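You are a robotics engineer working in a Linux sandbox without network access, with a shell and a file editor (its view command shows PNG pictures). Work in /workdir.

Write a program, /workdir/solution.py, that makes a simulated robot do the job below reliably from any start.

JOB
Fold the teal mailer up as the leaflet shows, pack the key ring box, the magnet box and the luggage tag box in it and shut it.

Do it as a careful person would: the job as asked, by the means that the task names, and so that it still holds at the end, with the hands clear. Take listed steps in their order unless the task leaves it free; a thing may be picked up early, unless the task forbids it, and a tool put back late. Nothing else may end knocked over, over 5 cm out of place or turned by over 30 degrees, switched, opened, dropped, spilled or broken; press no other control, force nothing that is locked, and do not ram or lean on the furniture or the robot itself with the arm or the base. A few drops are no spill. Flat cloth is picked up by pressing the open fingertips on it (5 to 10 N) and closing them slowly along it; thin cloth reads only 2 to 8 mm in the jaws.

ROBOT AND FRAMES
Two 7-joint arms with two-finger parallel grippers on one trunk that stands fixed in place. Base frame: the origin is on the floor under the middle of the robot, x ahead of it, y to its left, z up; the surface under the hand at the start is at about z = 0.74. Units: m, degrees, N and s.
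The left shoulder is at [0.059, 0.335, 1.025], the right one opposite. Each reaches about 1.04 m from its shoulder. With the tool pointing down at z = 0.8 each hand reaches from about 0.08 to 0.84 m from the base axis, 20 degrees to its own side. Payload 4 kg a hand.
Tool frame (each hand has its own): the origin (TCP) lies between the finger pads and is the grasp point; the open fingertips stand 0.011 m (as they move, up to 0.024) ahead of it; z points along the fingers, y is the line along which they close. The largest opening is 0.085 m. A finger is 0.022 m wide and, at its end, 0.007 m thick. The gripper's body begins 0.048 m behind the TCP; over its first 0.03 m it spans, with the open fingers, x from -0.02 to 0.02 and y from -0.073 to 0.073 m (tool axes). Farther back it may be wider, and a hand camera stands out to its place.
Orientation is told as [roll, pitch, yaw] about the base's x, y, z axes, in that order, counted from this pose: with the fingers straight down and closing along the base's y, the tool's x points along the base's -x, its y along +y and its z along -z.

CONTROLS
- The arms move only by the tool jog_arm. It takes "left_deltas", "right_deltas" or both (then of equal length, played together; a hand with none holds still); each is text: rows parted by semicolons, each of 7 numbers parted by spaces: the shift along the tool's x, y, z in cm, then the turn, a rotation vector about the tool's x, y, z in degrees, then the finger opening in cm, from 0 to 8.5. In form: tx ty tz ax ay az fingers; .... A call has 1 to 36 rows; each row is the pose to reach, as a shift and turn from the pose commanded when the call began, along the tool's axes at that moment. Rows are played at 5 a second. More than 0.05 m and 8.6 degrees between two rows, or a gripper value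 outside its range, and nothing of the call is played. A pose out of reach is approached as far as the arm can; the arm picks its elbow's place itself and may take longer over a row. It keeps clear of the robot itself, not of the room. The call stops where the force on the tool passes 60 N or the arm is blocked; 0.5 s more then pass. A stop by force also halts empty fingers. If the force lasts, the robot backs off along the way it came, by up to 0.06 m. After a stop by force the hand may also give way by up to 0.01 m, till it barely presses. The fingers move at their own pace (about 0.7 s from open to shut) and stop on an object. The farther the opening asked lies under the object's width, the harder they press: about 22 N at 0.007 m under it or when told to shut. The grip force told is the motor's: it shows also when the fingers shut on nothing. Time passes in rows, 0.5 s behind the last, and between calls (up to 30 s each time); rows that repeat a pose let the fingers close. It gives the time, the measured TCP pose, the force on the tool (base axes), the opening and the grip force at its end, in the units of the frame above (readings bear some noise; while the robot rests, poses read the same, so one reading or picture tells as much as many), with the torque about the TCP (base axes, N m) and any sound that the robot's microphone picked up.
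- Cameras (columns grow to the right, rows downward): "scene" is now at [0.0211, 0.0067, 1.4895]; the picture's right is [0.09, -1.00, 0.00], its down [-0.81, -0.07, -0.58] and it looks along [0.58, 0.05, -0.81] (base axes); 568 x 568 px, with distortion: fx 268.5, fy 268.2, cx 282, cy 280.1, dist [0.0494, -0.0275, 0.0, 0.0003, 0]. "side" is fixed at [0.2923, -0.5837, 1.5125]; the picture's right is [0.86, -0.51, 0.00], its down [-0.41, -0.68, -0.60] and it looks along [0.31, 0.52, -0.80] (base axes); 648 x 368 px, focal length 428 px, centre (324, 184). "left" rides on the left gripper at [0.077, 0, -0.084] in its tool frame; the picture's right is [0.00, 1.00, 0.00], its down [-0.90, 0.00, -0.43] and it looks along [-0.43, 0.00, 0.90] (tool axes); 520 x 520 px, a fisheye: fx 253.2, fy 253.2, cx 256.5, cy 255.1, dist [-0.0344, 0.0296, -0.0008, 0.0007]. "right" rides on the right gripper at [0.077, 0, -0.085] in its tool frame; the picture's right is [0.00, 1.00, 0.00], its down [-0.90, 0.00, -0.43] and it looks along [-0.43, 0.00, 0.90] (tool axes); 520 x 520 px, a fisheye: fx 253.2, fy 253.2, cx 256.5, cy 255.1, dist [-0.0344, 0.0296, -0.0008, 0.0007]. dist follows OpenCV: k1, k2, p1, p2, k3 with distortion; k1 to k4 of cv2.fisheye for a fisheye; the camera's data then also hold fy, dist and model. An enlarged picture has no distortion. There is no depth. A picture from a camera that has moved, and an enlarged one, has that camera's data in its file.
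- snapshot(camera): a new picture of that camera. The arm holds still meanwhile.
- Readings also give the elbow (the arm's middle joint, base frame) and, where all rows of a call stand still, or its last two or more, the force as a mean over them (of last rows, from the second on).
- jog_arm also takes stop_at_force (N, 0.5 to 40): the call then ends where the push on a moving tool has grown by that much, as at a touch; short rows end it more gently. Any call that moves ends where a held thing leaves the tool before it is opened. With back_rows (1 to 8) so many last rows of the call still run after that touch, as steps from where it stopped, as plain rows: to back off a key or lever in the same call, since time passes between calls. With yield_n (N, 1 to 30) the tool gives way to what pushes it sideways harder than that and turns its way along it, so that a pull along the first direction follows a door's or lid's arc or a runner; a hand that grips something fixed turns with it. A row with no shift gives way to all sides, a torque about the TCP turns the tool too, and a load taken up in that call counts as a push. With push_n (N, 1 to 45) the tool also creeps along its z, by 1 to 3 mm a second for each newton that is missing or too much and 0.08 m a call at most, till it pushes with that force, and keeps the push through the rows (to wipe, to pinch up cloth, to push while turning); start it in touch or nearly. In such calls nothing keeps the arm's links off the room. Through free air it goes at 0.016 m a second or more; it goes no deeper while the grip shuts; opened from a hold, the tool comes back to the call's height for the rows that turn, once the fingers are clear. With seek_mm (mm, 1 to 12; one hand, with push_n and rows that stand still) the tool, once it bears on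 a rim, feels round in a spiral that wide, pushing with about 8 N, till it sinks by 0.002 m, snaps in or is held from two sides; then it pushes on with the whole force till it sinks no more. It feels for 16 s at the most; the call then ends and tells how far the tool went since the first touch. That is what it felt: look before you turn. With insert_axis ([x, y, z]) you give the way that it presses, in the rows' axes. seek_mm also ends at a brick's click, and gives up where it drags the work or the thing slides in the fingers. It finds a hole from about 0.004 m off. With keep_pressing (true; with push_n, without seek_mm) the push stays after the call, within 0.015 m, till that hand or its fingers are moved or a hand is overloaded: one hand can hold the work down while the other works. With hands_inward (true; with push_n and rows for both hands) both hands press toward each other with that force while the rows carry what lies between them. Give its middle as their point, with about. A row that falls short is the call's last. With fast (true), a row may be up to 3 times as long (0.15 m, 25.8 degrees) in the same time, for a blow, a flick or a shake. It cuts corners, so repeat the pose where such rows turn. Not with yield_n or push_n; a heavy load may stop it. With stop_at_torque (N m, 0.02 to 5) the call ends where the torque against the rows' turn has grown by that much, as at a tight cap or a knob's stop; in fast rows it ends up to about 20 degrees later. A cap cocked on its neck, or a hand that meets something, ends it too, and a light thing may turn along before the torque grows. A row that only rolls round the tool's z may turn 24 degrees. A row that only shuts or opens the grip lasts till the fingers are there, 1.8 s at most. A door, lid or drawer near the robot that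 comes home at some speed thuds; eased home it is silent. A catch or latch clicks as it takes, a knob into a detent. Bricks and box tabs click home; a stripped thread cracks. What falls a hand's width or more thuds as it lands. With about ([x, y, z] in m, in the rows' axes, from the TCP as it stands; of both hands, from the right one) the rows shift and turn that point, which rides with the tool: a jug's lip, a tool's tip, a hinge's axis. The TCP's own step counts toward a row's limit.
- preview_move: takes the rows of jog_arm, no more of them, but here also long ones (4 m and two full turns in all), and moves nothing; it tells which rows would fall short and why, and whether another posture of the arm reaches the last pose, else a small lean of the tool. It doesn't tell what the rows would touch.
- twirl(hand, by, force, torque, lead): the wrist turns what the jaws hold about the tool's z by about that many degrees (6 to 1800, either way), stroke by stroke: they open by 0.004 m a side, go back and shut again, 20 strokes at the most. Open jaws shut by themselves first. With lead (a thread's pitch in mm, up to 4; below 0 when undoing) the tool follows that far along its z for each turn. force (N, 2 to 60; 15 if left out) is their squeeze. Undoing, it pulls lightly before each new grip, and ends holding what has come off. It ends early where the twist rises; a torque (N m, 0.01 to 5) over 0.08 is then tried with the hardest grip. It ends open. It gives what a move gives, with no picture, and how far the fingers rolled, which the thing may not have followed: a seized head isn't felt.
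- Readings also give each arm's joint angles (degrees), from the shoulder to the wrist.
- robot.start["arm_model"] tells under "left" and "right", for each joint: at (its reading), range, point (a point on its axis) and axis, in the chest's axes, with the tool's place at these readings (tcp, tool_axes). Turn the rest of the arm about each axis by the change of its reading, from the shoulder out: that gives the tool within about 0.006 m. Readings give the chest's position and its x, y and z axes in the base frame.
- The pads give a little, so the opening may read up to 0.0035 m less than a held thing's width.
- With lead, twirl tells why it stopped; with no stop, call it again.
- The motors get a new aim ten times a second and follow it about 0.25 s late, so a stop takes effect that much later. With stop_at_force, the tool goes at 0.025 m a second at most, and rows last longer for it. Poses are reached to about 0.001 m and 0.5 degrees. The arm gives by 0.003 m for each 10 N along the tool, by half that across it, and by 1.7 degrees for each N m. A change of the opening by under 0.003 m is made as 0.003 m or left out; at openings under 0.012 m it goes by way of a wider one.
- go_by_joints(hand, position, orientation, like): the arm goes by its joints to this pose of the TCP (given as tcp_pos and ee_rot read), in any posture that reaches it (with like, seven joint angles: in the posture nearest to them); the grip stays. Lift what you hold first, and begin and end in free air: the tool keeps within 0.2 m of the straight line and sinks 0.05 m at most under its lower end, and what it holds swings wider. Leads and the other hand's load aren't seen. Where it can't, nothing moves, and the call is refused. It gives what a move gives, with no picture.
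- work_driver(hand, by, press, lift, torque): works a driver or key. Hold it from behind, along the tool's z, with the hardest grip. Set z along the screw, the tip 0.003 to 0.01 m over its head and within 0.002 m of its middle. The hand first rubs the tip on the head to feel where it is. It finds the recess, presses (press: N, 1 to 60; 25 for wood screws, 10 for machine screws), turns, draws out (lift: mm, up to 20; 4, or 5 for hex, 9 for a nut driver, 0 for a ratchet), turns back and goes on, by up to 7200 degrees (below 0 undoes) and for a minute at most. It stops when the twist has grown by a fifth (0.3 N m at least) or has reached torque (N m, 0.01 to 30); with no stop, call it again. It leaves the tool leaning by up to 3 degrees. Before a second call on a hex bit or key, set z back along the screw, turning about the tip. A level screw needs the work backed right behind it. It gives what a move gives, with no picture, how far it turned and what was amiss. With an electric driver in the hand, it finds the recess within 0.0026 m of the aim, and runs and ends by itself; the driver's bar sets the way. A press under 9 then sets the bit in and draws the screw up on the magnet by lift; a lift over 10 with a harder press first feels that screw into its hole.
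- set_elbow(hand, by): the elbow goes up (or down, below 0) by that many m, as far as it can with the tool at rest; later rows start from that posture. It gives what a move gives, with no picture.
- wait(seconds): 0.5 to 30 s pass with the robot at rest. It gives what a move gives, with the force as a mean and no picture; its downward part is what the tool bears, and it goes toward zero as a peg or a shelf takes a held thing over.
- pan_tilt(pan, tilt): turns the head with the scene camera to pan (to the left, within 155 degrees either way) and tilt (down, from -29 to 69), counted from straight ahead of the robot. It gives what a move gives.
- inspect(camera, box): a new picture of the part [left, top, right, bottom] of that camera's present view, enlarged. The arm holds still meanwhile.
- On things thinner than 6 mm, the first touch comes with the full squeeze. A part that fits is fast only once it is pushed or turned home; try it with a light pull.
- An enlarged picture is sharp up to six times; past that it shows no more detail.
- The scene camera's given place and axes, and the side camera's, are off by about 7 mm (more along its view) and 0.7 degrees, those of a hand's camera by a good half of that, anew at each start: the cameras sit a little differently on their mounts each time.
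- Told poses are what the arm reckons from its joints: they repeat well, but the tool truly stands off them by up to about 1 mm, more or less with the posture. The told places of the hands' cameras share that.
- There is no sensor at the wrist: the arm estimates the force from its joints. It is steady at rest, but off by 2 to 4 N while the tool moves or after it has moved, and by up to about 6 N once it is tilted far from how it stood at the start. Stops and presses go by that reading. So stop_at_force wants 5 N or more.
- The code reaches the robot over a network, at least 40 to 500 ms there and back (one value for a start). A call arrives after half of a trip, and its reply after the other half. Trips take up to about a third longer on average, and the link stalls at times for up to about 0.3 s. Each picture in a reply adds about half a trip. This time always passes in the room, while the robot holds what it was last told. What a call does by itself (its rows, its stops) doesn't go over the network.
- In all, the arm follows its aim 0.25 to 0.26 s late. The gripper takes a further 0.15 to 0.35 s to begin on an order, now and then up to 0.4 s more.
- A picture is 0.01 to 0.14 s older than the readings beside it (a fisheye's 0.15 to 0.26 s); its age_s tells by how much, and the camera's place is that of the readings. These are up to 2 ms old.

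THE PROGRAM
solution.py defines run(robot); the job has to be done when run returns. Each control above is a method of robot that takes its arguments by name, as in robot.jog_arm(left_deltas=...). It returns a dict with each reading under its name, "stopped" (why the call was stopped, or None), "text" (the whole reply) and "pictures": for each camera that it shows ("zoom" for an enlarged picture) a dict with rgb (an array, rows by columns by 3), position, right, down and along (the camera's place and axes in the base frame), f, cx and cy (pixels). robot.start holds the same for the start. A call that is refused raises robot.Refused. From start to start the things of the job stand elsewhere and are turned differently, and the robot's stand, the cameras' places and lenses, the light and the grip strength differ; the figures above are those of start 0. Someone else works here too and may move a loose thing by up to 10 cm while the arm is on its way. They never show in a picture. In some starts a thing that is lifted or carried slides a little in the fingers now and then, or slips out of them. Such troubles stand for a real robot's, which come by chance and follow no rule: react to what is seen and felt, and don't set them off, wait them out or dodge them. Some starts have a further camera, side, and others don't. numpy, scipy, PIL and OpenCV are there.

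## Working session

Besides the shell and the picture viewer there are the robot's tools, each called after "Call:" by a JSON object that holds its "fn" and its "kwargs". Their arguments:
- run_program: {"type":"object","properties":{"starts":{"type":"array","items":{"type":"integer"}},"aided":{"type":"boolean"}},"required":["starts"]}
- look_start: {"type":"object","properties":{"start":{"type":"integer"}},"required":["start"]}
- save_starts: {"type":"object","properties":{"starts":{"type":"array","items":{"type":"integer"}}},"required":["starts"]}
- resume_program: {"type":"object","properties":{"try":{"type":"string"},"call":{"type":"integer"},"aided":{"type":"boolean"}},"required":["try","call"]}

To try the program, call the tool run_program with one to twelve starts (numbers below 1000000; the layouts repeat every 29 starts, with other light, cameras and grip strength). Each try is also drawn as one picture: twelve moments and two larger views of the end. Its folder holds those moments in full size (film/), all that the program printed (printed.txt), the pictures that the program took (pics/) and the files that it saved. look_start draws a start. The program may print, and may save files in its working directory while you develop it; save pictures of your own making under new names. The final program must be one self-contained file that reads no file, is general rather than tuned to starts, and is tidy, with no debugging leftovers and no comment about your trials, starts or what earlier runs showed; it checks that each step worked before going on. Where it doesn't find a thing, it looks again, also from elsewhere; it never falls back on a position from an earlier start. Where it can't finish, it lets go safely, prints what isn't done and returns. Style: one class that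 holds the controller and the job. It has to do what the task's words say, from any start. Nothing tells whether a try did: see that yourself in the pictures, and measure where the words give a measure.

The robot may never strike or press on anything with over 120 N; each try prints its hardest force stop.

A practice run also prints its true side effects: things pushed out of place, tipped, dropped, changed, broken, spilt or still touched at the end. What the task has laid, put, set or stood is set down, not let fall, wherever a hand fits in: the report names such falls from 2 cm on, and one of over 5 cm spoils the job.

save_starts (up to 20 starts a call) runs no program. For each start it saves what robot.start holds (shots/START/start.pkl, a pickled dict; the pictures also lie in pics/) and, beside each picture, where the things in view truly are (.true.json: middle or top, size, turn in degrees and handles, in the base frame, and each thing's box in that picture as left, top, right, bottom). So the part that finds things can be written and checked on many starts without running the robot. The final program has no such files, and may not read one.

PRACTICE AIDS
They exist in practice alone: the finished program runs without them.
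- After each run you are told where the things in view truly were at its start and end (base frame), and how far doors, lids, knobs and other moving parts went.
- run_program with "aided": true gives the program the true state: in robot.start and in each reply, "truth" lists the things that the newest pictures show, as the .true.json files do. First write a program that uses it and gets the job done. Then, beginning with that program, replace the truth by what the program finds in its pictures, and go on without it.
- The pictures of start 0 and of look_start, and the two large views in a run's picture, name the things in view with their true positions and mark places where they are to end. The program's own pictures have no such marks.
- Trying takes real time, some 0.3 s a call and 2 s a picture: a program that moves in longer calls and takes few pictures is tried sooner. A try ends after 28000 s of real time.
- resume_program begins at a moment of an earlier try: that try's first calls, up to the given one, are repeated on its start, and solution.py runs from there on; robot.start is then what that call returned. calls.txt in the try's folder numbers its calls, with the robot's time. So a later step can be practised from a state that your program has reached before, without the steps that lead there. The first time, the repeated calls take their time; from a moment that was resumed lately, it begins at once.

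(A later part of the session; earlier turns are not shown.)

```bash
cd /workdir && cat src/5_prepare.py src/6_fold.py
```

```text
    # ------------------------------------------------------------------ looking and making room

    def look(self, scans=None):
        """Updates the mailer's place, and each crease given with the range in which it may stand."""
        scans = {crease: np.arange(low, high + 1, 3.0) for crease, (low, high) in (scans or {}).items()}
        before, expected = self.place.copy(), dict(self.folds)
        for wider in (0, 30, 180):
            if wider:
                self.place, self.folds = before.copy(), dict(expected)
                self.search(self.snapshot('scene'), before[2] + np.arange(-wider, wider + 1, 5))
            view = self.close_up(np.vstack(self.outlines()))
            for reaches in ((12, 6), (4, 2.5)):
                self.fit([view], reaches=reaches)
                for crease, angles in scans.items():
                    self.scan(view, crease, angles)
            self.fit([view], list(scans), reaches=(4, 2.5))
            if self.agreement(view) > 0.6:
                self.place[2] = SQUARE + wrap(self.place[2] - SQUARE)
                return np.linalg.norm((self.place - before)[:2]) + 2 * abs(wrap(self.place[2] - before[2]))
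        self.place, self.folds = before, expected
        raise self.Trouble('the mailer is not in sight')

    def survey(self):
        """Finds the blank, the table and the boxes, and learns how the cameras sit on their mounts."""
        for hand in HANDS:
            self.go_home(hand)
        self.call('pan_tilt', pan=0, tilt=55)
        self.overview = self.snapshot('scene')
        self.search(self.overview, np.arange(0, 360, 6))
        self.fit([self.overview], reaches=(4, 2))
        self.survey_table()
        self.look()
        views = [self.close_up(np.vstack(self.outlines()))]
        middle = self.point(0, 35, 0)
        for hand in HANDS:
            for camera, height in ((10, 150), (90, 300), (170, 150)):
                place = [np.clip(middle[0], 400, self.far - 220), np.clip(middle[1], -60, 60), TABLE + height]
                self.move(hand, (np.array(place), self.upright(SIDE[hand] * camera), 85))
                self.call('wait', seconds=0.5)
                views.append(self.snapshot(hand))
            self.go_home(hand)
        if self.look() > 2:
            raise self.Trouble('the blank was moved meanwhile')
        self.fit(views, cameras=list(self.mounts), reaches=(16, 16, 8, 4, 2, 2))
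        if min(self.agreement(view) for view in views) < 0.5:
            raise self.Trouble('the cameras do not agree')
        self.overview = self.snapshot('scene')
        self.survey_table()

    def find_box(self, name):
        """Looks for a box on the table with the head camera, then from above with the hands' cameras."""
        xs, ys = np.arange(self.edge - 50, self.far + 200, 3), np.arange(-800.0, 800, 3)
        found = self.spot_box(self.snapshot('scene'), name, xs, ys)
        for hand, y in (('left', 380), ('right', -380), ('left', 100), ('right', -100)):
            if found is None:
                self.move(hand, (np.array([self.edge + 200, y, TABLE + 330]), self.upright(90 * SIDE[hand]), 85))
                self.call('wait', seconds=0.5)
                found = self.spot_box(self.snapshot(hand), name, xs, ys)
                self.go_home(hand)
        if found is None:
            raise self.Trouble(f'the {name} is not in sight')
        self.boxes[name] = found

    def grip_pose(self, box, height, camera, lean, opening):
        """The pose with the fingertips at a height on both sides of a box, leaning toward the hand's camera."""
        axes = turn(z=camera) @ turn(y=lean) @ self.upright(0)
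        return np.array([*box[:2], TABLE + height]) - axes @ self.tips(opening), axes, opening

    def grip_for(self, box, leans):
        """A hand, a camera bearing and a lean with which a box can be reached, or None."""
        hand = 'left' if box[1] > STATION_Y else 'right'
        inward, shoulder = 90 * SIDE[hand], np.array([59, -335 * SIDE[hand], 1025])
        bearings = sorted((inward + wrap(box[2] + end - inward) for end in (90, 270)), key=lambda b: abs(b - inward))
        for lean in leans:
            for camera in bearings:
                place, axes, _ = self.grip_pose(box, 4, camera, lean, 50)
                if abs(camera - inward) < 115 and 265 < np.linalg.norm(place - 310 * axes[:, 2] - shoulder) < 680:
                    return hand, camera, lean
        return None

    def pick(self, name, leans):
        """Takes a box by its long sides, after a last look from close by; returns the grip."""
        width = BOXES[name][0]
        self.find_box(name)
        for _ in range(4):
            box = self.boxes[name]
            grip = self.grip_for(box, leans)
            if grip is None:
                raise self.Trouble(f'the {name} is out of reach')
            hand = grip[0]
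            self.move(hand, self.grip_pose(box, 200, 90 * SIDE[hand], 0, 85), self.grip_pose(box, 70, *grip[1:], 85))
            self.call('wait', seconds=0.5)
            around = np.arange(-170.0, 170, 2)
            seen = self.spot_box(self.snapshot(hand), name, box[0] + around, box[1] + around)
            if seen is None:
                raise self.Trouble(f'the {name} is gone')
            self.boxes[name] = seen
            if np.linalg.norm((seen - box)[:2]) < 12 and abs(wrap(seen[2] - box[2])) < 8:
                break
        else:
            raise self.Trouble(f'the {name} keeps moving')
        camera, lean = grip[1] + wrap(seen[2] - box[2]), grip[2]
        low = 3 + 11 * abs(sin(lean))
        self.move(hand, self.grip_pose(seen, 30, camera, lean, width + 22))
        if self.move(hand, self.grip_pose(seen, low, camera, lean, width + 22), step=5, stop_at_force=12):
            raise self.Trouble(f'a finger came down on the {name}')
        self.move(hand, *[self.grip_pose(seen, low, camera, lean, width + 6)] * 3)
        self.move(hand, *[(*self.grip_pose(seen, low, camera, lean, width)[:2], width - 6)] * 5)
        self.check_grip(hand, name)
        self.carrying = name
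        return hand, camera, lean, low

    def check_grip(self, hand, name):
        if abs(self.measured(hand)[2] - BOXES[name][0] + 1) > 3.5:
            self.carrying = None
            raise self.Trouble(f'the {name} is not in the jaws')

    def in_the_way(self, xy):
        """Whether a box here would lie in the blank's path or under the hands' work."""
        rim = self.rim(self.point(0, 0, 500))[0][:, :2]
        swept = np.vstack(np.linspace(rim, rim + self.turning_place() - self.point(0, 35, 0)[:2], 8))
        return abs(xy[1] - STATION_Y) < 355 or np.min(np.linalg.norm(swept - xy, axis=1)) < 65

    def parking_place(self, name):
        """The nearest bare place for a box that is out of the way and easy to reach."""
        box, others = self.boxes[name], [box for other, box in self.boxes.items() if other != name]
        side = np.sign(box[1] - STATION_Y)
        spots = [np.array([x, STATION_Y + side * y, 0]) for x in np.arange(self.edge + 70, self.far - 70, 15)
                 for y in range(365, 520, 15)]
        for spot in sorted(spots, key=lambda spot: np.linalg.norm((spot - box)[:2])):
            if (spot[1] < self.left_edge - 110 and self.grip_for(spot, PACKING_LEANS) and not self.in_the_way(spot[:2])
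                    and all(np.linalg.norm((spot - other)[:2]) > 115 for other in others)):
                return spot
        raise self.Trouble(f'there is no room for the {name}')

    def park(self, name):
        """Sets a box aside if it is in the way or cannot be packed from where it lies."""
        self.find_box(name)
        if not self.in_the_way(self.boxes[name][:2]) and self.grip_for(self.boxes[name], PACKING_LEANS):
            return
        self.parking_place(name)
        hand, camera, lean, low = self.pick(name, (0, -10, 10, -20, 20, -30, 30))
        spot, (width, _) = self.parking_place(name), BOXES[name]

        def carried(box, height, camera):
            return *self.grip_pose(box, low + height, camera, lean, width)[:2], width - 6

        inward = 90 * SIDE[hand]
        self.move(hand, carried(self.boxes[name], 25, camera), carried(spot, 25, inward), step=25)
        self.check_grip(hand, name)
        self.move(hand, carried(spot, 0, inward), step=4, stop_at_force=8)
        self.jaws(hand, width + 20)
        self.carrying = None
        self.boxes[name] = spot
        self.go_home(hand)

    def turning_place(self):
        return np.array([min(self.far - 255, 550), STATION_Y])

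    def drag(self, hand, shift):
        """Drags the mailer along under the pressing hand."""
        place, axes, opening = self.aim[hand]
        self.press(hand, 15, [(place + [*shift, 0], axes, opening)], step=8)
        self.place = self.place + [*shift, 0]

    def hold(self, hand, pose_at, force, top=3, hover=110):
        """Presses down on the mailer; pose_at gives the hand's pose for a height of the fingertips."""
        for _ in range(4):
            self.move(hand, pose_at(hover))
            if self.look() < 8:
                break
        self.move(hand, pose_at(top + 9))
        self.touch(hand, pose_at(top - 8))
        self.press(hand, force)

    def shift_blank(self, middle):
        hand = 'left' if self.point(0, 35, 0)[1] > STATION_Y else 'right'
        self.hold(hand, lambda z: self.tips_at((0, 35, z), self.upright(90 * SIDE[hand] - self.place[2]), 60), 15)
        self.look()
        if np.linalg.norm(self.tips_now(hand)[:2] - [0, 35]) < 30:
            self.drag(hand, middle - self.point(0, 35, 0)[:2])
        self.go_home(hand)

    def turn_blank(self, swing):
        """Turns the blank about its middle between the pressing fingertips of both hands."""
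        for hand in HANDS:
            def pose_at(z):
                bearing = -swing / 2 - self.place[2]
                return self.tips_at(turn(z=bearing) @ [0, -115 * SIDE[hand], z] + [0, 35, 0], self.upright(bearing))
            self.hold(hand, pose_at, 15)
        middle = (self.aim['left'][0] + self.aim['right'][0]) / 2
        turns = [turn(z=angle) for angle in np.linspace(0, swing, int(abs(swing) / 3) + 3)[1:]]
        rows = {hand: [(middle + by @ (place - middle), by @ axes, 0) for by in turns]
                for hand, (place, axes, _) in self.aim.items()}
        self.call('jog_arm', push_n=15, **{hand + '_deltas': self.deltas(hand, rows[hand]) for hand in HANDS})
        self.place = np.array([*(middle - turn(z=swing) @ (middle - self.point(0, 0, 0)))[:2], self.place[2] + swing])
        for hand in HANDS:
            self.aim[hand] = (*self.measured(hand)[:2], 0)
            self.pressing[hand] = True
        for hand in HANDS:
            self.rise(hand, 60)
        for hand in HANDS:
            place, axes, _ = self.aim[hand]
            self.move(hand, (place + [0, -150 * SIDE[hand], 150], axes, 0))
            self.go_home(hand)

    def slide_blank(self):
        """Turns the blank to face the robot and slides it to where the hands reach all round it."""
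        x = self.edge + 140 if self.edge + 140 <= 440 else min(self.edge + 95, 440)
        for _ in range(8):
            self.look()
            swing = SQUARE - self.place[2]
            goal = self.turning_place() if abs(swing) > 3 else np.array([x + 35, STATION_Y])
            if np.linalg.norm(self.point(0, 35, 0)[:2] - goal) > (15 if abs(swing) > 3 else 6):
                self.shift_blank(goal)
            elif abs(swing) > 3:
                self.turn_blank(swing / np.ceil(abs(swing) / 92))
            else:
                return
        raise self.Trouble('the blank does not follow the hands')

    # ------------------------------------------------------------------ folding

    @staticmethod
    def on_arc(length, angle, lean, up):
        """Where a finger meets a rising panel: at its edge, that far up the finger, or with the tip on its face."""
        if angle + lean > 90:
            length, up = length - up, 0
        return dict(y=-length * cos(angle) - 1.5 * sin(angle), z=1.5 + length * sin(angle) - 1.5 * cos(angle),
                    lean=lean, up=up)

    def pusher(self, origin, heading, opening=0, face=1, sign=1):
        """Poses for pushing with the fingers' narrow side, in a crease's frame whose y runs across the crease."""
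        frame = turn(z=heading)

        def pose(y, z, lean=0, up=0, roll=0, yaw=0, finger=0):
            beside = sign * finger * (opening / 2 + 3)
            axes = frame @ turn(z=sign * yaw) @ turn(x=lean) @ turn(y=sign * roll) @ self.upright(90 * face)
            return self.tips_at(np.array([*origin, 0]) + frame @ [beside, y, z], axes, opening,
                                (11 * face, beside * face, -up))
        return pose

    def raise_flat(self, hand, origin, heading, length, angle, lean_at, push, climb):
        """Lifts a flat panel's edge by friction, pressing on it with each finger in turn, and swings it up."""
        sign, frame, opening = SIDE[hand], turn(z=heading), 40
        pose, roll = self.pusher(origin, heading, opening, sign=sign), np.degrees(np.arcsin(climb / (opening + 12)))
        inward = self.axes @ frame[:, 1]

        def felt(finger, up=0):
            return (self.tips_now(hand, (11, sign * finger * (opening / 2 + 3), -up)) - [*origin, 0]) @ frame

        self.move(hand, pose(-length - 10, 80, yaw=-4, finger=-1), pose(-length - 7, 6, yaw=-4, finger=-1))
        self.move(hand, pose(-length - 7, -4, yaw=-4, finger=-1), step=2, stop_at_force=5)
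        low = max(felt(0)[2], -1.5)
        self.move(hand, pose(-length - 1, low, yaw=-4, finger=-1), step=2)
        self.press(hand, push, [self.aim[hand]] * 6, inward)
        y = felt(-1)[1]
        self.press(hand, push, [pose(y, low + climb * t, roll=roll * t, yaw=-4, finger=-1)
                                for t in np.linspace(0, 1, 7)[1:]], inward)
        y = felt(-1)[1]
        self.press(hand, push, [pose(y, low + climb, roll=roll, yaw=yaw, finger=-1) for yaw in (-2, 0, 2, 4)], inward)
        first = np.degrees((climb - 2) / length)
        gap = felt(1, climb - 2)[1] + length * cos(first) + 1.5 * sin(first)
        if abs(gap) > 6:
            raise self.Trouble('the finger lost the edge')
        pose = self.pusher(origin + gap * frame[:2, 1], heading, opening, sign=sign)
        rows = [pose(**self.on_arc(length, first + 20 * t, lean_at(first + 20 * t) * t, climb - 2 + (14 - climb) * t),
                     roll=roll * (1 - t), yaw=4 * (1 - t), finger=1) for t in np.linspace(0, 1, 11)[1:]]
        rows += [pose(**self.on_arc(length, a, lean_at(a), 12))
                 for a in np.linspace(first + 20, angle, int((angle - first - 20) / 4) + 2)[1:]]
        self.move(hand, *rows)
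        return rows

    def check_fold(self, crease, least):
        if self.folds[crease] < least:
            raise self.Trouble(f'the {crease} stands at only {self.folds[crease]:.0f} degrees')

    def hold_flat_floor(self):
        self.hold('left', lambda z: self.pose('left', (15, 0, z), 90, (30, 0)), 35, hover=70)

    def crease_back(self):
        """Breaks the back crease by lifting the floor against the held back wall."""
        self.look({'back wall': (0, 60)})
        if self.folds['back wall'] < 12:
            self.hold('left', lambda z: self.pose('left', (20, 83, z), 90, (30, 0)), 30, hover=70)
            self.look()
            self.move('right', self.pose('right', (200, -60, 140), 90, opening=40))
            rows = self.raise_flat('right', (0, 51.5), 0, 166.2, 68, lambda a: np.clip((a - 10) / 3, 0, 15), 6, 12)
            self.move('right', *rows[:-15:-1], self.pose('right', (0, -150, 60), 90, opening=40))
            self.go_home('right')
            self.rise('left', 50)
            self.move('left', self.pose('left', (20, 20, 100), 90, (30, 0)))
            self.folds['back wall'] = 25
            self.look({'back wall': (0, 60)})
            self.check_fold('back wall', 12)

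    def crease_front(self):
        self.look({'front wall': (0, 75)})
        if self.folds['front wall'] < 24:
            self.hold_flat_floor()
            self.look()
            self.move('right', self.pose('right', (200, -60, 140), 90, opening=40))
            self.raise_flat('right', (0, -51.5), 0, 63.2, 80, lambda a: 8, 8, 9)
            self.move('right', self.pose('right', (0, -135, 50), 90, opening=40))
            self.go_home('right')
            self.folds['front wall'] = 40
            self.look({'front wall': (0, 75)})
            self.check_fold('front wall', 24)
        self.go_home('left')

    def overfold(self, crease, sweep, first, most, least, wanted):
        """Folds a crease well past square until it springs back no farther than to the least angle."""
        angle = first
        for seconds in (6, 12, 25):
            sweep(angle, seconds)
            self.folds[crease] = wanted
            self.look({crease: (30, 125)})
            if self.folds[crease] >= least:
                return
            angle = min(angle + (wanted - self.folds[crease]) / 0.8, most)
        self.check_fold(crease, least - 10)

    def hold_side_panel(self):
        if not self.pressing['left']:
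            self.move('left', self.pose('left', (200, 0, 200), 100, opening=70))
            self.hold('left', lambda z: self.pose('left', (172, 0, z), 0, (15, 0), 70), 35)

    def sweep_back_wall(self, angle, seconds):
        pose, start = self.pusher((-30, 51.5), 180), max(self.folds['back wall'] - 12, 8)

        def behind(length, a, up=0, lean=None):
            return pose(**self.on_arc(length, a, np.clip(0.36 * a - 13, -8, 25) if lean is None else lean, up), roll=-30)

        entry = behind(226, start, 15)
        raised = [behind(218.8, a, 15) for a in np.linspace(start, 122, int((122 - start) / 4) + 2)]
        lowered = [behind(190, 122), behind(55, 122)]
        over = [behind(55, a, lean=25 - 0.4 * (a - 122)) for a in np.linspace(122, angle, 10)]
        self.move('right', self.pose('right', (200, 130, 270), 240), (entry[0] + 70 * UP, *entry[1:]), entry, *raised)
        self.move('right', *lowered, step=15)
        self.move('right', *over, step=4)
        self.call('wait', seconds=seconds + 4)
        leave = behind(226, 66, 15)
        self.move('right', *over[::-2], *lowered[::-1], *[behind(218.8, a, 15) for a in range(120, 66, -6)], leave,
                  (leave[0] + 50 * UP, *leave[1:]), step=20)
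        self.go_home('right')

    def sweep_front_wall(self, angle, seconds):
        pose, start = self.pusher((-35, -51.5), 0, face=-1), min(self.folds['front wall'], 60) - 16
        entry = pose(**self.on_arc(70, start, 6, 10))
        rows = [pose(**self.on_arc(63.2, a, 6, 10)) for a in np.linspace(start, angle, int((angle - start) / 4))]
        outside = self.pose('right', (-35, -130, 90), 270)
        self.move('right', self.pose('right', (150, -100, 200), 240), outside, entry)
        self.move('right', *rows, step=5)
        self.call('wait', seconds=seconds + 4)
        self.move('right', *rows[:8:-2], outside, step=20)
        self.go_home('right')

    def stand_wall(self, crease, sweep):
        self.hold_side_panel()
        self.look({crease: (9, 110)})
        if self.folds[crease] < 80:
            self.overfold(crease, sweep, 158, 164, 80, 88)

    def move_tray(self):
        """Drags the mailer out to where the hands have room in front of it."""
        station = np.array([min(self.far - 190, 490), STATION_Y])
        self.hold_side_panel()
        self.drag('left', station - self.place[:2])
        self.go_home('left')
        self.look()
        if np.linalg.norm(self.place[:2] - station) > 15:
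            raise self.Trouble('the mailer does not follow the hand')

    def hold_floor(self, hand):
        if not self.pressing[hand]:
            self.go_home(OTHER[hand])
            self.move(hand, self.pose(hand, (150, -40, 170), 230, (13, 0)))
            self.hold(hand, lambda z: self.pose(hand, (26, -8, z), 270, (10, -6)), 30)

    def leave_floor(self, hand):
        self.rise(hand, 110)
        self.move(hand, self.pose(hand, (190, -40, 170), 230, (13, 0)))
        self.go_home(hand)

    def fold_ear(self, hand, end):
        crease, sign = f'{hand} {end} ear', 1 if end == 'back' else -1

        def pose(angle):
            inside, outside = max(angle, 0), min(angle, 0)
            spot = np.array([95 + 31 * cos(inside) - 37 * (1 - cos(outside)),
                             sign * (51.5 - 31 * sin(inside) - 46.5 * sin(outside)), 0])
            return self.against(hand, spot, np.array([sin(inside), sign * cos(inside), 0]), EAR_POSTURES[end], angle, 7)

        def sweep(angle, seconds):
            rows = [pose(a) for a in np.linspace(-60, angle, 37)]
            place, axes, _ = rows[0]
            self.move(hand, *[(place + self.axes @ [SIDE[hand] * x, 10 * sign, z], axes, 0)
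                              for x, z in ((70, 110), (40, 30))], rows[0])
            self.move(hand, *rows, step=8)
            self.call('wait', seconds=seconds)
            self.move(hand, *rows[:19:-1], self.pose(hand, (170, 0, 40), 200, (40, 0)), step=12)
            self.move(hand, self.pose(hand, (260, -20, 90), 190, (30, 0)))
            self.go_home(hand)

        self.hold_floor(OTHER[hand])
        self.look({crease: (-45, 110)})
        if self.folds[crease] < 84:
            self.overfold(crease, sweep, 156, 166, 84, 92)

    def crease_side(self, hand):
        crease = f'{hand} outer wall'
        self.hold_floor(OTHER[hand])
        self.look({crease: (0, 75)})
        if self.folds[crease] < 27:
            self.raise_flat(hand, (98.2 * SIDE[hand], 0), 90 * SIDE[hand], 129.8, 88, lambda a: 20, 6, 12)
            self.move(hand, self.pose(hand, (240, 0, 130), 180, (10, 0), 40))
            self.go_home(hand)
            self.folds[crease] = 45
            self.look({crease: (0, 75)})
            self.check_fold(crease, 27)

    def roll_side(self, hand):
        """Stands a side wall up, rolls its inner half over the ears and presses its tab into the slot."""
        def pose(x, z, lean, opening=60, face=6.3, up=0):
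            return self.pose(hand, (x, -6, z), 270, (lean, -4), opening, (0, opening / 2 + face, -up))

        def standing(angle):
            length, up = (119.8, 0) if angle > 70 else (129.8, 10)
            return pose(98.2 + length * cos(angle) + 1.5 * sin(angle), 1.5 + length * sin(angle), 20, face=9, up=up)

        def hanging(angle):
            x = 91.4 - 42 * cos(angle) - 1.5 * sin(angle)
            return pose(x, 64.6 - 42 * sin(angle) + 1.5 * cos(angle), max(0, 15 - angle / 2), 100.5 - x, 0)

        self.hold_floor(OTHER[hand])
        self.look({f'{hand} outer wall': (20, 90)})
        self.move(hand, pose(250, 160, 20), pose(235, 50, 20, up=10), *[standing(a) for a in range(22, 91, 4)])
        self.move(hand, *[pose(98.2 + 54 * cos(a) + 2 * sin(a), 64.6 + 54 * sin(a) - 2 * cos(a), 20 - (a - 90) / 18)
                          for a in range(90, 181, 6)], step=10)
        self.leave_floor(OTHER[hand])
        self.clicked = False
        self.move(hand, *[hanging(a) for a in range(0, 91, 6)], step=10)
        self.folds.update({f'{hand} {part}': 90.0 for part in ('outer wall', 'wall top', 'inner wall', 'front ear',
                                                                'back ear')}, **{'front wall': 90.0, 'back wall': 90.0})
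        for x, opening in ((94.8, 7), (95.8, 2), (93.8, 7), (94.8, 2)):
            pinch = self.pose(hand, (x, -6, 24), 270, (0, -4), 10)[:2]
            self.move(hand, *[(*pinch, opening)] * 5)
            self.press(hand, 35, [self.aim[hand]] * 8)
            self.move(hand, (self.aim[hand][0] + 12 * UP, self.aim[hand][1], 20))
            self.resync(hand)
            if self.clicked:
                break
        self.move(hand, self.pose(hand, (94.8, -6, 110), 270, (0, -4), 26), self.pose(hand, (190, -40, 170), 230))
        self.go_home(hand)
        if not self.clicked:
            raise self.Trouble(f'the {hand} tab did not click')
```

```bash
cd /workdir && cat src/7_finish.py dev/aid.py mk.py; ls runs/043_start2 | head -20
```

```text
    # ------------------------------------------------------------------ packing

    def hold_wall(self, hand, force=22):
        if not self.pressing[hand]:
            self.move(hand, self.pose(hand, (170, 0, 150), 180, (35, 0), 60))
            self.hold(hand, lambda z: self.pose(hand, (99.7 + 0.6 * max(z - 75, 0), 0, z), 180, (35, 0), 60, (5, 0, 0)),
                      force, top=66, hover=120)

    def box_in_mailer(self, hand, name):
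        """A packed box's place in the mailer's frame, as the hand's camera sees it from above."""
        self.move(hand, self.pose(hand, (0, 10, 135), 270, (0, -10), 85))
        self.call('wait', seconds=0.5)
        seen = self.spot_box(self.snapshot(hand), name, self.place[0] + np.arange(-75.0, 75, 1.5),
                             self.place[1] + np.arange(-140.0, 140, 1.5), 3 + BOX_HEIGHT)
        if seen is None:
            raise self.Trouble(f'the {name} is not in the mailer')
        self.packed[name] = np.array([*self.local(np.array([*seen[:2], TABLE]))[:2], wrap(seen[2] - self.place[2], 180)])
        return self.packed[name]

    def put_in(self, name, x, clearance=0):
        """Carries a box into the mailer and lets go of it at X = x, that high above the floor."""
        width = BOXES[name][0]
        self.look()
        hand, camera, lean, low = self.pick(name, PACKING_LEANS)

        def carried(x, y, height):
            return *self.pose(hand, (SIDE[hand] * x, y, 3 + low + height), 270, (0, -lean), width)[:2], width - 6

        self.move(hand, *[(*self.grip_pose(self.boxes[name], height, bearing, lean, width)[:2], width - 6)
                          for height, bearing in ((25, camera), (30, 110 * SIDE[hand]))],
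                  carried(SIDE[hand] * 230, -20, 30), carried(SIDE[hand] * 190, -20, 80), carried(x, 0, 80), step=30)
        self.check_grip(hand, name)
        self.look()
        self.call('wait', seconds=0.5)
        place, axes, _ = self.measured(hand)
        grasp = place + axes @ self.tips(width) + (BOX_HEIGHT - low) * UP
        turned = turn(z=self.place[2] + self.boxes[name][2] - camera - 90)
        top, turned, match = self.fit_box(self.snapshot(hand), name, grasp, turned, (1, 5, 3, 4, 0.5, 1))
        slid = (top - grasp) @ self.axes if match > 0.6 else np.zeros(3)
        self.note('in hand', name, slid, match)
        self.move(hand, carried(x, 3 - slid[1], 75))
        if self.move(hand, carried(x, 3 - slid[1], clearance), step=5, stop_at_force=9) and self.tips_now(hand)[2] > 30:
            raise self.Trouble(f'the {name} caught on the rim')
        self.jaws(hand, width + 7)
        self.carrying = None
        self.rise(hand, 110)
        self.box_in_mailer(hand, name)
        self.move(hand, self.pose(hand, (190, -40, 170), 230))
        self.go_home(hand)

    def shift_box(self, name, x):
        """Drags a packed box by its top to X = x while the other hand steadies the mailer."""
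        hand = 'right' if x > 0 else 'left'
        sign = SIDE[hand]
        self.hold_wall(OTHER[hand])
        self.look()
        self.move(hand, self.pose(hand, (150, -40, 170), 230))
        for _ in range(3):
            now = self.packed[name]
            if abs(now[0] - x) < 2 and abs(now[1] - 3) < 3:
                break

            def on_top(x, y, z):
                return self.pose(hand, (sign * x - 4, y, z), 270, (-4, -8))

            self.move(hand, on_top(now[0], now[1] - 10, 110), on_top(*now[:2], 28))
            self.touch(hand, on_top(*now[:2], 12), 6)
            self.press(hand, 10)
            place, axes, _ = self.aim[hand]
            self.press(hand, 10, [(place + self.axes @ [x - now[0], 3 - now[1], 0], axes, 0)], step=4)
            self.rise(hand, 100)
            self.move(hand, self.pose(hand, (150, -40, 170), 230))
            self.go_home(OTHER[hand])
            self.look()
            self.box_in_mailer(hand, name)
            self.move(hand, self.pose(hand, (150, -40, 170), 230))
            break
        self.go_home(hand)
        self.go_home(OTHER[hand])

    # ------------------------------------------------------------------ shutting

    def fold_wing(self, hand):
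        other, crease = OTHER[hand], f'{hand} wing'

        def holding(z, opening):
            return self.pose(other, (40 + 0.21 * (z - 160), 55.5, z), 180, (12, 0), opening)

        def pose(angle):
            spot = np.array([87 + 34 * cos(angle), 54 - 34 * sin(angle), 116])
            return self.against(hand, spot, np.array([sin(angle), cos(angle), 0]), WING_POSTURES, angle)

        def sweep(angle, seconds):
            rows = [pose(a) for a in np.linspace(-24, angle, 31)]
            self.move(other, self.pose(other, (190, 20, 270), 200, (12, 0), 50), holding(255, 50), holding(160, 50))
            self.move(other, *[holding(160, 0)] * 6)
            self.move(hand, (rows[0][0] + self.axes @ [90 * SIDE[hand], 0, 40], *rows[0][1:]), rows[0])
            self.move(hand, *rows, step=8)
            self.call('wait', seconds=seconds)
            self.move(hand, *rows[:14:-1], self.pose(hand, (220, -40, 150), 270, (20, 0)), step=12)
            self.go_home(hand)
            self.move(other, *[holding(160, 40)] * 3, holding(255, 40), self.pose(other, (190, 20, 270), 200, (12, 0), 40))
            self.go_home(other)

        self.look({'lid': (-20, 20), crease: (-6, 110)})
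        if self.folds[crease] < 83:
            self.overfold(crease, sweep, 155, 165, 83, 88)

    def on_flap(self, lid, flap, opening=0, depth=20):
        """The right hand's pose that grips the flap from its free edge, at these angles of lid and flap."""
        spot = (20, 51.5 - 99.8 * sin(lid) - depth * sin(lid + flap), 64.6 + 99.8 * cos(lid) + depth * cos(lid + flap))
        return self.tips_at(spot, turn(x=lid + flap) @ self.upright(180), opening)

    def astride(self, lid, flap, lean=None):
        """The right hand's pose with one open finger on the flap's back and the other on the lid."""
        corner = np.array([51.5 - 99.8 * sin(lid), 64.6 + 99.8 * cos(lid)])
        along, off_flap = np.array([-sin(lid + flap), cos(lid + flap)]), np.array([cos(lid + flap), sin(lid + flap)])
        for lean in np.arange(-30, 80, 0.25) if lean is None else [lean]:
            across, up = np.array([cos(lean), sin(lean)]), np.array([-sin(lean), cos(lean)])
            thickness = -min(0, -6.3 * across @ off_flap, (7 * up - 13 * across) @ off_flap)
            tip = corner + 32 * along + (1.5 + thickness) * off_flap
            if (tip + 45 * across - corner) @ [cos(lid), sin(lid)] >= 1.5:
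                break
        return self.pose('right', (25, *tip), 180, (0, -lean), 45, (0, -22.5, 0))

    def on_lid(self, lid, back, lean=0):
        length = 99.8 - back
        spot = (25, 51.5 - length * sin(lid) + 1.5 * cos(lid), 64.6 + length * cos(lid) + 1.5 * sin(lid))
        return self.pose('right', spot, 180, (0, -lean), 45, (0, 22.5, 0))

    def fold_flap(self):
        self.hold_wall('left', 25)
        self.look({'lid': (-30, 20), 'flap': (-6, 110)})
        self.move('right', self.pose('right', (190, 20, 280), 180, (10, 0), 45), self.on_flap(0, 0, 45, 80),
                  self.on_flap(0, 0, 45))
        self.move('right', *[self.on_flap(0, 0)] * 6)
        self.move('right', *[self.on_flap(*key) for key in self.blend([(0, 0), (-25, 70), (-45, 135)], 29)])
        self.call('wait', seconds=6)
        self.move('right', *[self.on_flap(*key) for key in self.blend([(-45, 135), (-15, 80)], 15)])
        self.move('right', *[self.on_flap(-15, 80, 40)] * 4, self.on_flap(-15, 80, 40, 68),
                  self.pose('right', (20, -5, 230), 180, (0, -45), 45), self.pose('right', (200, -20, 260), 180, (0, 0), 45))
        self.go_home('right')
        self.folds.update(lid=-16.0, flap=78.0)
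        self.look({'lid': (-40, 20), 'flap': (30, 110)})
        self.check_fold('flap', 55)

    def shut_lid(self):
        self.hold_wall('left', 25)
        self.move('right', self.pose('right', (200, 20, 260), 180, (0, 0), 45),
                  self.pose('right', (25, 50, 230), 180, (0, -20), 45))
        self.move('right', *[self.astride(*key) for key in self.blend([(-18, 50, 15), (-8, 85, 20), (15, 105, 15)], 13)],
                  self.astride(25, 111, 10))
        self.move('right', *[self.astride(*key) for key in self.blend([(35, 116), (55, 116), (68, 110)], 17)], step=12)
        self.move('right', self.on_lid(70, 35, 5), self.on_lid(74, 20), self.on_lid(80, 18), self.on_lid(85, 18), step=6)
        self.touch('right', self.on_lid(100, 18))
        self.press('right', 12, [self.aim['right']] * 8)
        self.go_home('right')
        self.go_home('left')
        self.folds.update(lid=90.0, flap=90.0)
        self.call('wait', seconds=5)
        self.look({'lid': (30, 96)})
        self.check_fold('lid', 85)

    # ------------------------------------------------------------------ the job

    def note(self, *what):
        pass

    def insist(self, what, step, *arguments):
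        """Runs a step, and again from free air if it does not work."""
        for _ in range(3):
            try:
                return step(*arguments)
            except self.Trouble as trouble:
                print(f'While trying to {what}: {trouble}.')
                self.let_go()
        raise self.Trouble(f'could not {what}')

    def steps(self):
        yield 'survey the table', self.survey
        for name in BOXES:
            yield f'find the {name}', self.find_box, name
        for name in BOXES:
            yield f'set the {name} aside', self.park, name
        yield 'slide the blank into reach', self.slide_blank
        yield 'crease the back wall', self.crease_back
        yield 'crease the front wall', self.crease_front
        yield 'stand the back wall up', self.stand_wall, 'back wall', self.sweep_back_wall
        yield 'stand the front wall up', self.stand_wall, 'front wall', self.sweep_front_wall
        yield 'move the mailer out', self.move_tray
        for hand in ('right', 'left'):
            for end in ('back', 'front'):
                yield f'fold the {hand} {end} ear in', self.fold_ear, hand, end
        for hand in ('left', 'right'):
            yield f'raise the {hand} side wall', self.crease_side, hand
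        for hand in ('right', 'left'):
            yield f'roll the {hand} side wall in', self.roll_side, hand
        yield 'pack the magnet box', self.put_in, 'magnet box', 20
        yield 'place the magnet box', self.shift_box, 'magnet box', 52
        yield 'pack the luggage tag box', self.put_in, 'luggage tag box', -20
        yield 'place the luggage tag box', self.shift_box, 'luggage tag box', -62
        yield 'pack the key ring box', self.put_in, 'key ring box', -5.5, 13.5
        yield 'close the boxes up', self.shift_box, 'luggage tag box', -53
        for hand in ('right', 'left'):
            yield f'fold the {hand} wing in', self.fold_wing, hand
        yield 'fold the flap', self.fold_flap
        yield 'shut the lid', self.shut_lid

    def run(self):
        steps = list(self.steps())
        for index, step in enumerate(steps):
            try:
                self.insist(*step)
            except self.Trouble:
                print('Not done: ' + ', '.join(what for what, *_ in steps[index:]) + '.')
                return
        print('The mailer is folded, packed and shut.')


def run(robot):
    MailerJob(robot).run()


import pickle as _pk, time as _time, traceback as _tb, base64 as _b64
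np.set_printoptions(suppress=True, linewidth=250, precision=1)
KEEP = ('mounts', 'whites', 'prints', 'place', 'boxes', 'packed', 'carrying', 'clicked', 'pressing', 'folds', 'aim', 'edge', 'far', 'left_edge', 'grip', 'rolled', 'stiff')
def short(n): return ''.join(w[0] for w in n.split())
class Counter:
    def __init__(s, robot, job): s.r = robot; s.job = job; s.start = robot.start; s.Refused = robot.Refused
    def __getattr__(s, k):
        def f(**a):
            j = s.job; j.n += 1; r = getattr(s.r, k)(**a)
            if r.get('truth'):
                for t in r['truth']: j.T[t['name'].replace('teal mailer ', '').replace('tuck ', '').replace('lid wing', 'wing')] = t
            if r.get('pictures'): j.pic = (r['pictures'], a.get('camera'))
            if 'left_elbow' in r and k in ('jog_arm', 'go_by_joints'):
                j.elbow = max(j.elbow, r['left_elbow'][1])
                for h in HANDS:
                    if h + '_deltas' in a or a.get('hand') == h:
                        j.log('   %d %s %s tip %s F %s w %.1f q %s %s %s' % (j.n, k[:3], h, j.local(j.pose_of(r, h)), np.array(r[h + '_wrist_force']), r[h + '_opening'] * 1000, np.round(r[h + '_joint angles']).astype(int), (r['stopped'] or '')[:70], r.get('heard') or ''))
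                if 'out of reach' in r['text']: j.log('!! REACH', [l for l in r['text'].split('\n') if 'out of reach' in l][0][:220])
                if r.get('heard') and 'click' not in r['heard']: j.log('!! HEARD', r['heard'])
            return r
        return f
class Dev(MailerJob):
    def __init__(s, robot):
        s.T = {}; s.n = 0; s.elbow = 0; s.k = 0; s.f = open('log.txt', 'w'); s.views = []
        super().__init__(Counter(robot, s))
    def pose_of(s, r, h):
        R = Rotation.from_euler('xyz', r[h + '_ee_rot'], degrees=True).as_matrix() @ FINGERS_DOWN
        return 1000 * np.array(r[h + '_tcp_pos']) + R @ s.tips(min(85, 1000 * r[h + '_opening']))
    def log(s, *a): print(*a, file=s.f, flush=True)
    def note(s, *a): s.log(' note', *a)
    def state(s): 
        d = {k: getattr(s, k) for k in KEEP if hasattr(s, k)}
        if s.overview: d['overview'] = {k: v for k, v in s.overview.items() if np.size(v) < 20}
        return d
    def prepare(s, picture, camera):
        v = super().prepare(picture, camera); s.k += 1
        _pk.dump(dict(pic=dict(picture, rgb=cv2.imencode('.png', picture['rgb'])[1]), camera=camera, state=s.state(), T=s.T, step=getattr(s, 'what', ''), scans=getattr(s, 'scans', None),
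                      reading={k: v for k, v in s.reading.items() if k.startswith(HANDS)}), open('view_%04d.pkl' % s.n, 'wb'))
        return v
    def true_place(s):
        m = s.T['teal mailer']; yaw = m['yaw']; c = np.array(m['centre'][:2]) * 1000
        if 'left outer wall' in s.T and 'right outer wall' in s.T:
            d = np.array(s.T['right outer wall']['pivot']) - s.T['left outer wall']['pivot']; yaw = yaw + wrap(np.degrees(np.arctan2(d[1], d[0])) - yaw) / 2
        return np.r_[c, SQUARE + wrap(yaw - SQUARE)]
    def true_folds(s): return {k: t['now'] for k, t in s.T.items() if 'now' in t}
    def angles(s): return ' '.join('%s=%.0f' % (short(k), v) for k, v in sorted(s.true_folds().items()) if abs(v) > 1.4)
    def agreement(s, view): s.q = super().agreement(view); return s.q
    def look(s, scans=None):
        s.scans = scans or {}; before = s.place.copy(); fail = None; n0 = s.n
        try: moved = super().look(scans)
        except s.Trouble as e: fail = e
        s.scans = None
        if 'teal mailer' not in s.T:
            if fail: raise fail
            return moved
        tp, tf = s.true_place(), s.true_folds(); e = s.place - tp; e[2] = wrap(e[2])
        errs = {c: (round(s.folds[c]), round(tf[c])) for c in scans or {} if c in tf}
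        calibrated = s.mounts['scene'].any()
        bad = fail or (calibrated and (np.linalg.norm(e[:2]) > 3.5 or abs(e[2]) > 1.5)) or any(abs(a - b) > 6 for a, b in errs.values())
        s.log('!! VISION' if bad else ' look', s.n, 'x%d' % (s.n - n0), tp, 'err', e, 'q %.2f' % s.q, errs, 'tilt', s.T['teal mailer']['tilt'], '|', s.angles())
        if bad and TRUST:
            s.place = tp; s.folds.update({c: tf[c] for c in errs})
            return np.linalg.norm((tp - before)[:2]) + 2 * abs(wrap(tp[2] - before[2]))
        if fail: raise fail
        return moved
    def spot_box(s, view, name, *a, **k):
        b = super().spot_box(view, name, *a, **k)
        if name in s.T:
            t = s.T[name]; tp = np.r_[np.array(t['centre'][:2]) * 1000, t['yaw']]
            s.log(' box' if b is not None and np.linalg.norm((b - tp)[:2]) < 5 else '!! BOX', s.n, short(name), view['camera'], tp, 'z', t['centre'][2], 'tilt', t['tilt'], 'err', None if b is None else wrap(b - tp), 'm %.2f' % getattr(s, 'last_match', 0))
        return b
    def inside(s):
        tp = s.true_place()
        return {short(n): np.r_[(turn(z=-tp[2]) @ (np.array(s.T[n]['centre']) * 1000 - [*tp[:2], TABLE])), wrap(s.T[n]['yaw'] - tp[2], 180), s.T[n]['tilt']].round().astype(int).tolist() for n in BOXES if n in s.T}
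    def let_go(s):
        s.log('!! TROUBLE', s.n, s.what, '|', _tb.format_exc().strip().split('\n')[-1][-150:]); super().let_go()
    def run(s):
        steps = list(s.steps()); first = 0
        if STATE:
            st = _pk.loads(_b64.b64decode(STATE)); first, s.n = st.pop('index'), st.pop('n'); s.__dict__.update(st)
            s.overview['teal'] = np.zeros((568, 568))
        t0 = _time.time()
        for index, step in list(enumerate(steps))[first:]:
            s.what = step[0]
            if STOP and s.what.startswith(STOP): break
            _pk.dump(dict(s.state(), index=index, n=s.n), open('state_%02d.pkl' % index, 'wb')); s.log('== %d %s (call %d)' % (index, s.what, s.n)); s.elbow = 0
            try: s.insist(*step)
            except s.Trouble as e: s.log('!! GAVE UP', e); print('gave up', index, e); break
            except Exception: s.log('!! CRASH', _tb.format_exc()); print(_tb.format_exc()[-600:]); break
            if index == 0: s.log(' table', s.edge, s.far, s.left_edge, s.mounts)
            if s.elbow > 0.47: s.log('!! ELBOW', s.elbow, 'wall', s.left_edge)
            if 'box' in s.what and s.packed and s.T: s.log(' inside', s.inside())
        if s.T: s.log('END', s.angles(), s.inside(), 'sim %.0f s' % s.reading['t'], 'real %.0f' % (_time.time() - t0), 'calls', s.n)
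def run(robot):
    Dev(robot).run()
import sys,glob,base64,pickle
src=''.join(open(f).read() for f in sorted(glob.glob('/workdir/src/[0-9]_*.py')))
a=dict(x.split('=') for x in sys.argv[1:] if '=' in x)
if 'final' not in sys.argv:
    st=None
    if 'run' in a:
        raw=open(glob.glob('/workdir/runs/%s_*'%a['run'])[0]+'/state_%02d.pkl'%int(a['step']),'rb').read(); st=base64.b64encode(raw).decode(); print('resume call',pickle.loads(raw)['n'])
    src+='\nTRUST=%s\nSTOP=%r\nSTATE=%r\n'%(a.get('trust','1'),a.get('stop'),st)+open('/workdir/dev/aid.py').read()
    if 'extra' in a: src+=open(a['extra']).read()
compile(src,'solution.py','exec'); open('/workdir/solution.py','w').write(src)
calls.txt
film
film.png
log.txt
pics
printed.txt
solution.py
state_07.pkl
state_08.pkl
state_09.pkl
state_10.pkl
state_11.pkl
state_12.pkl
state_13.pkl
state_14.pkl
state_15.pkl
state_16.pkl
state_17.pkl
state_18.pkl
state_19.pkl
```

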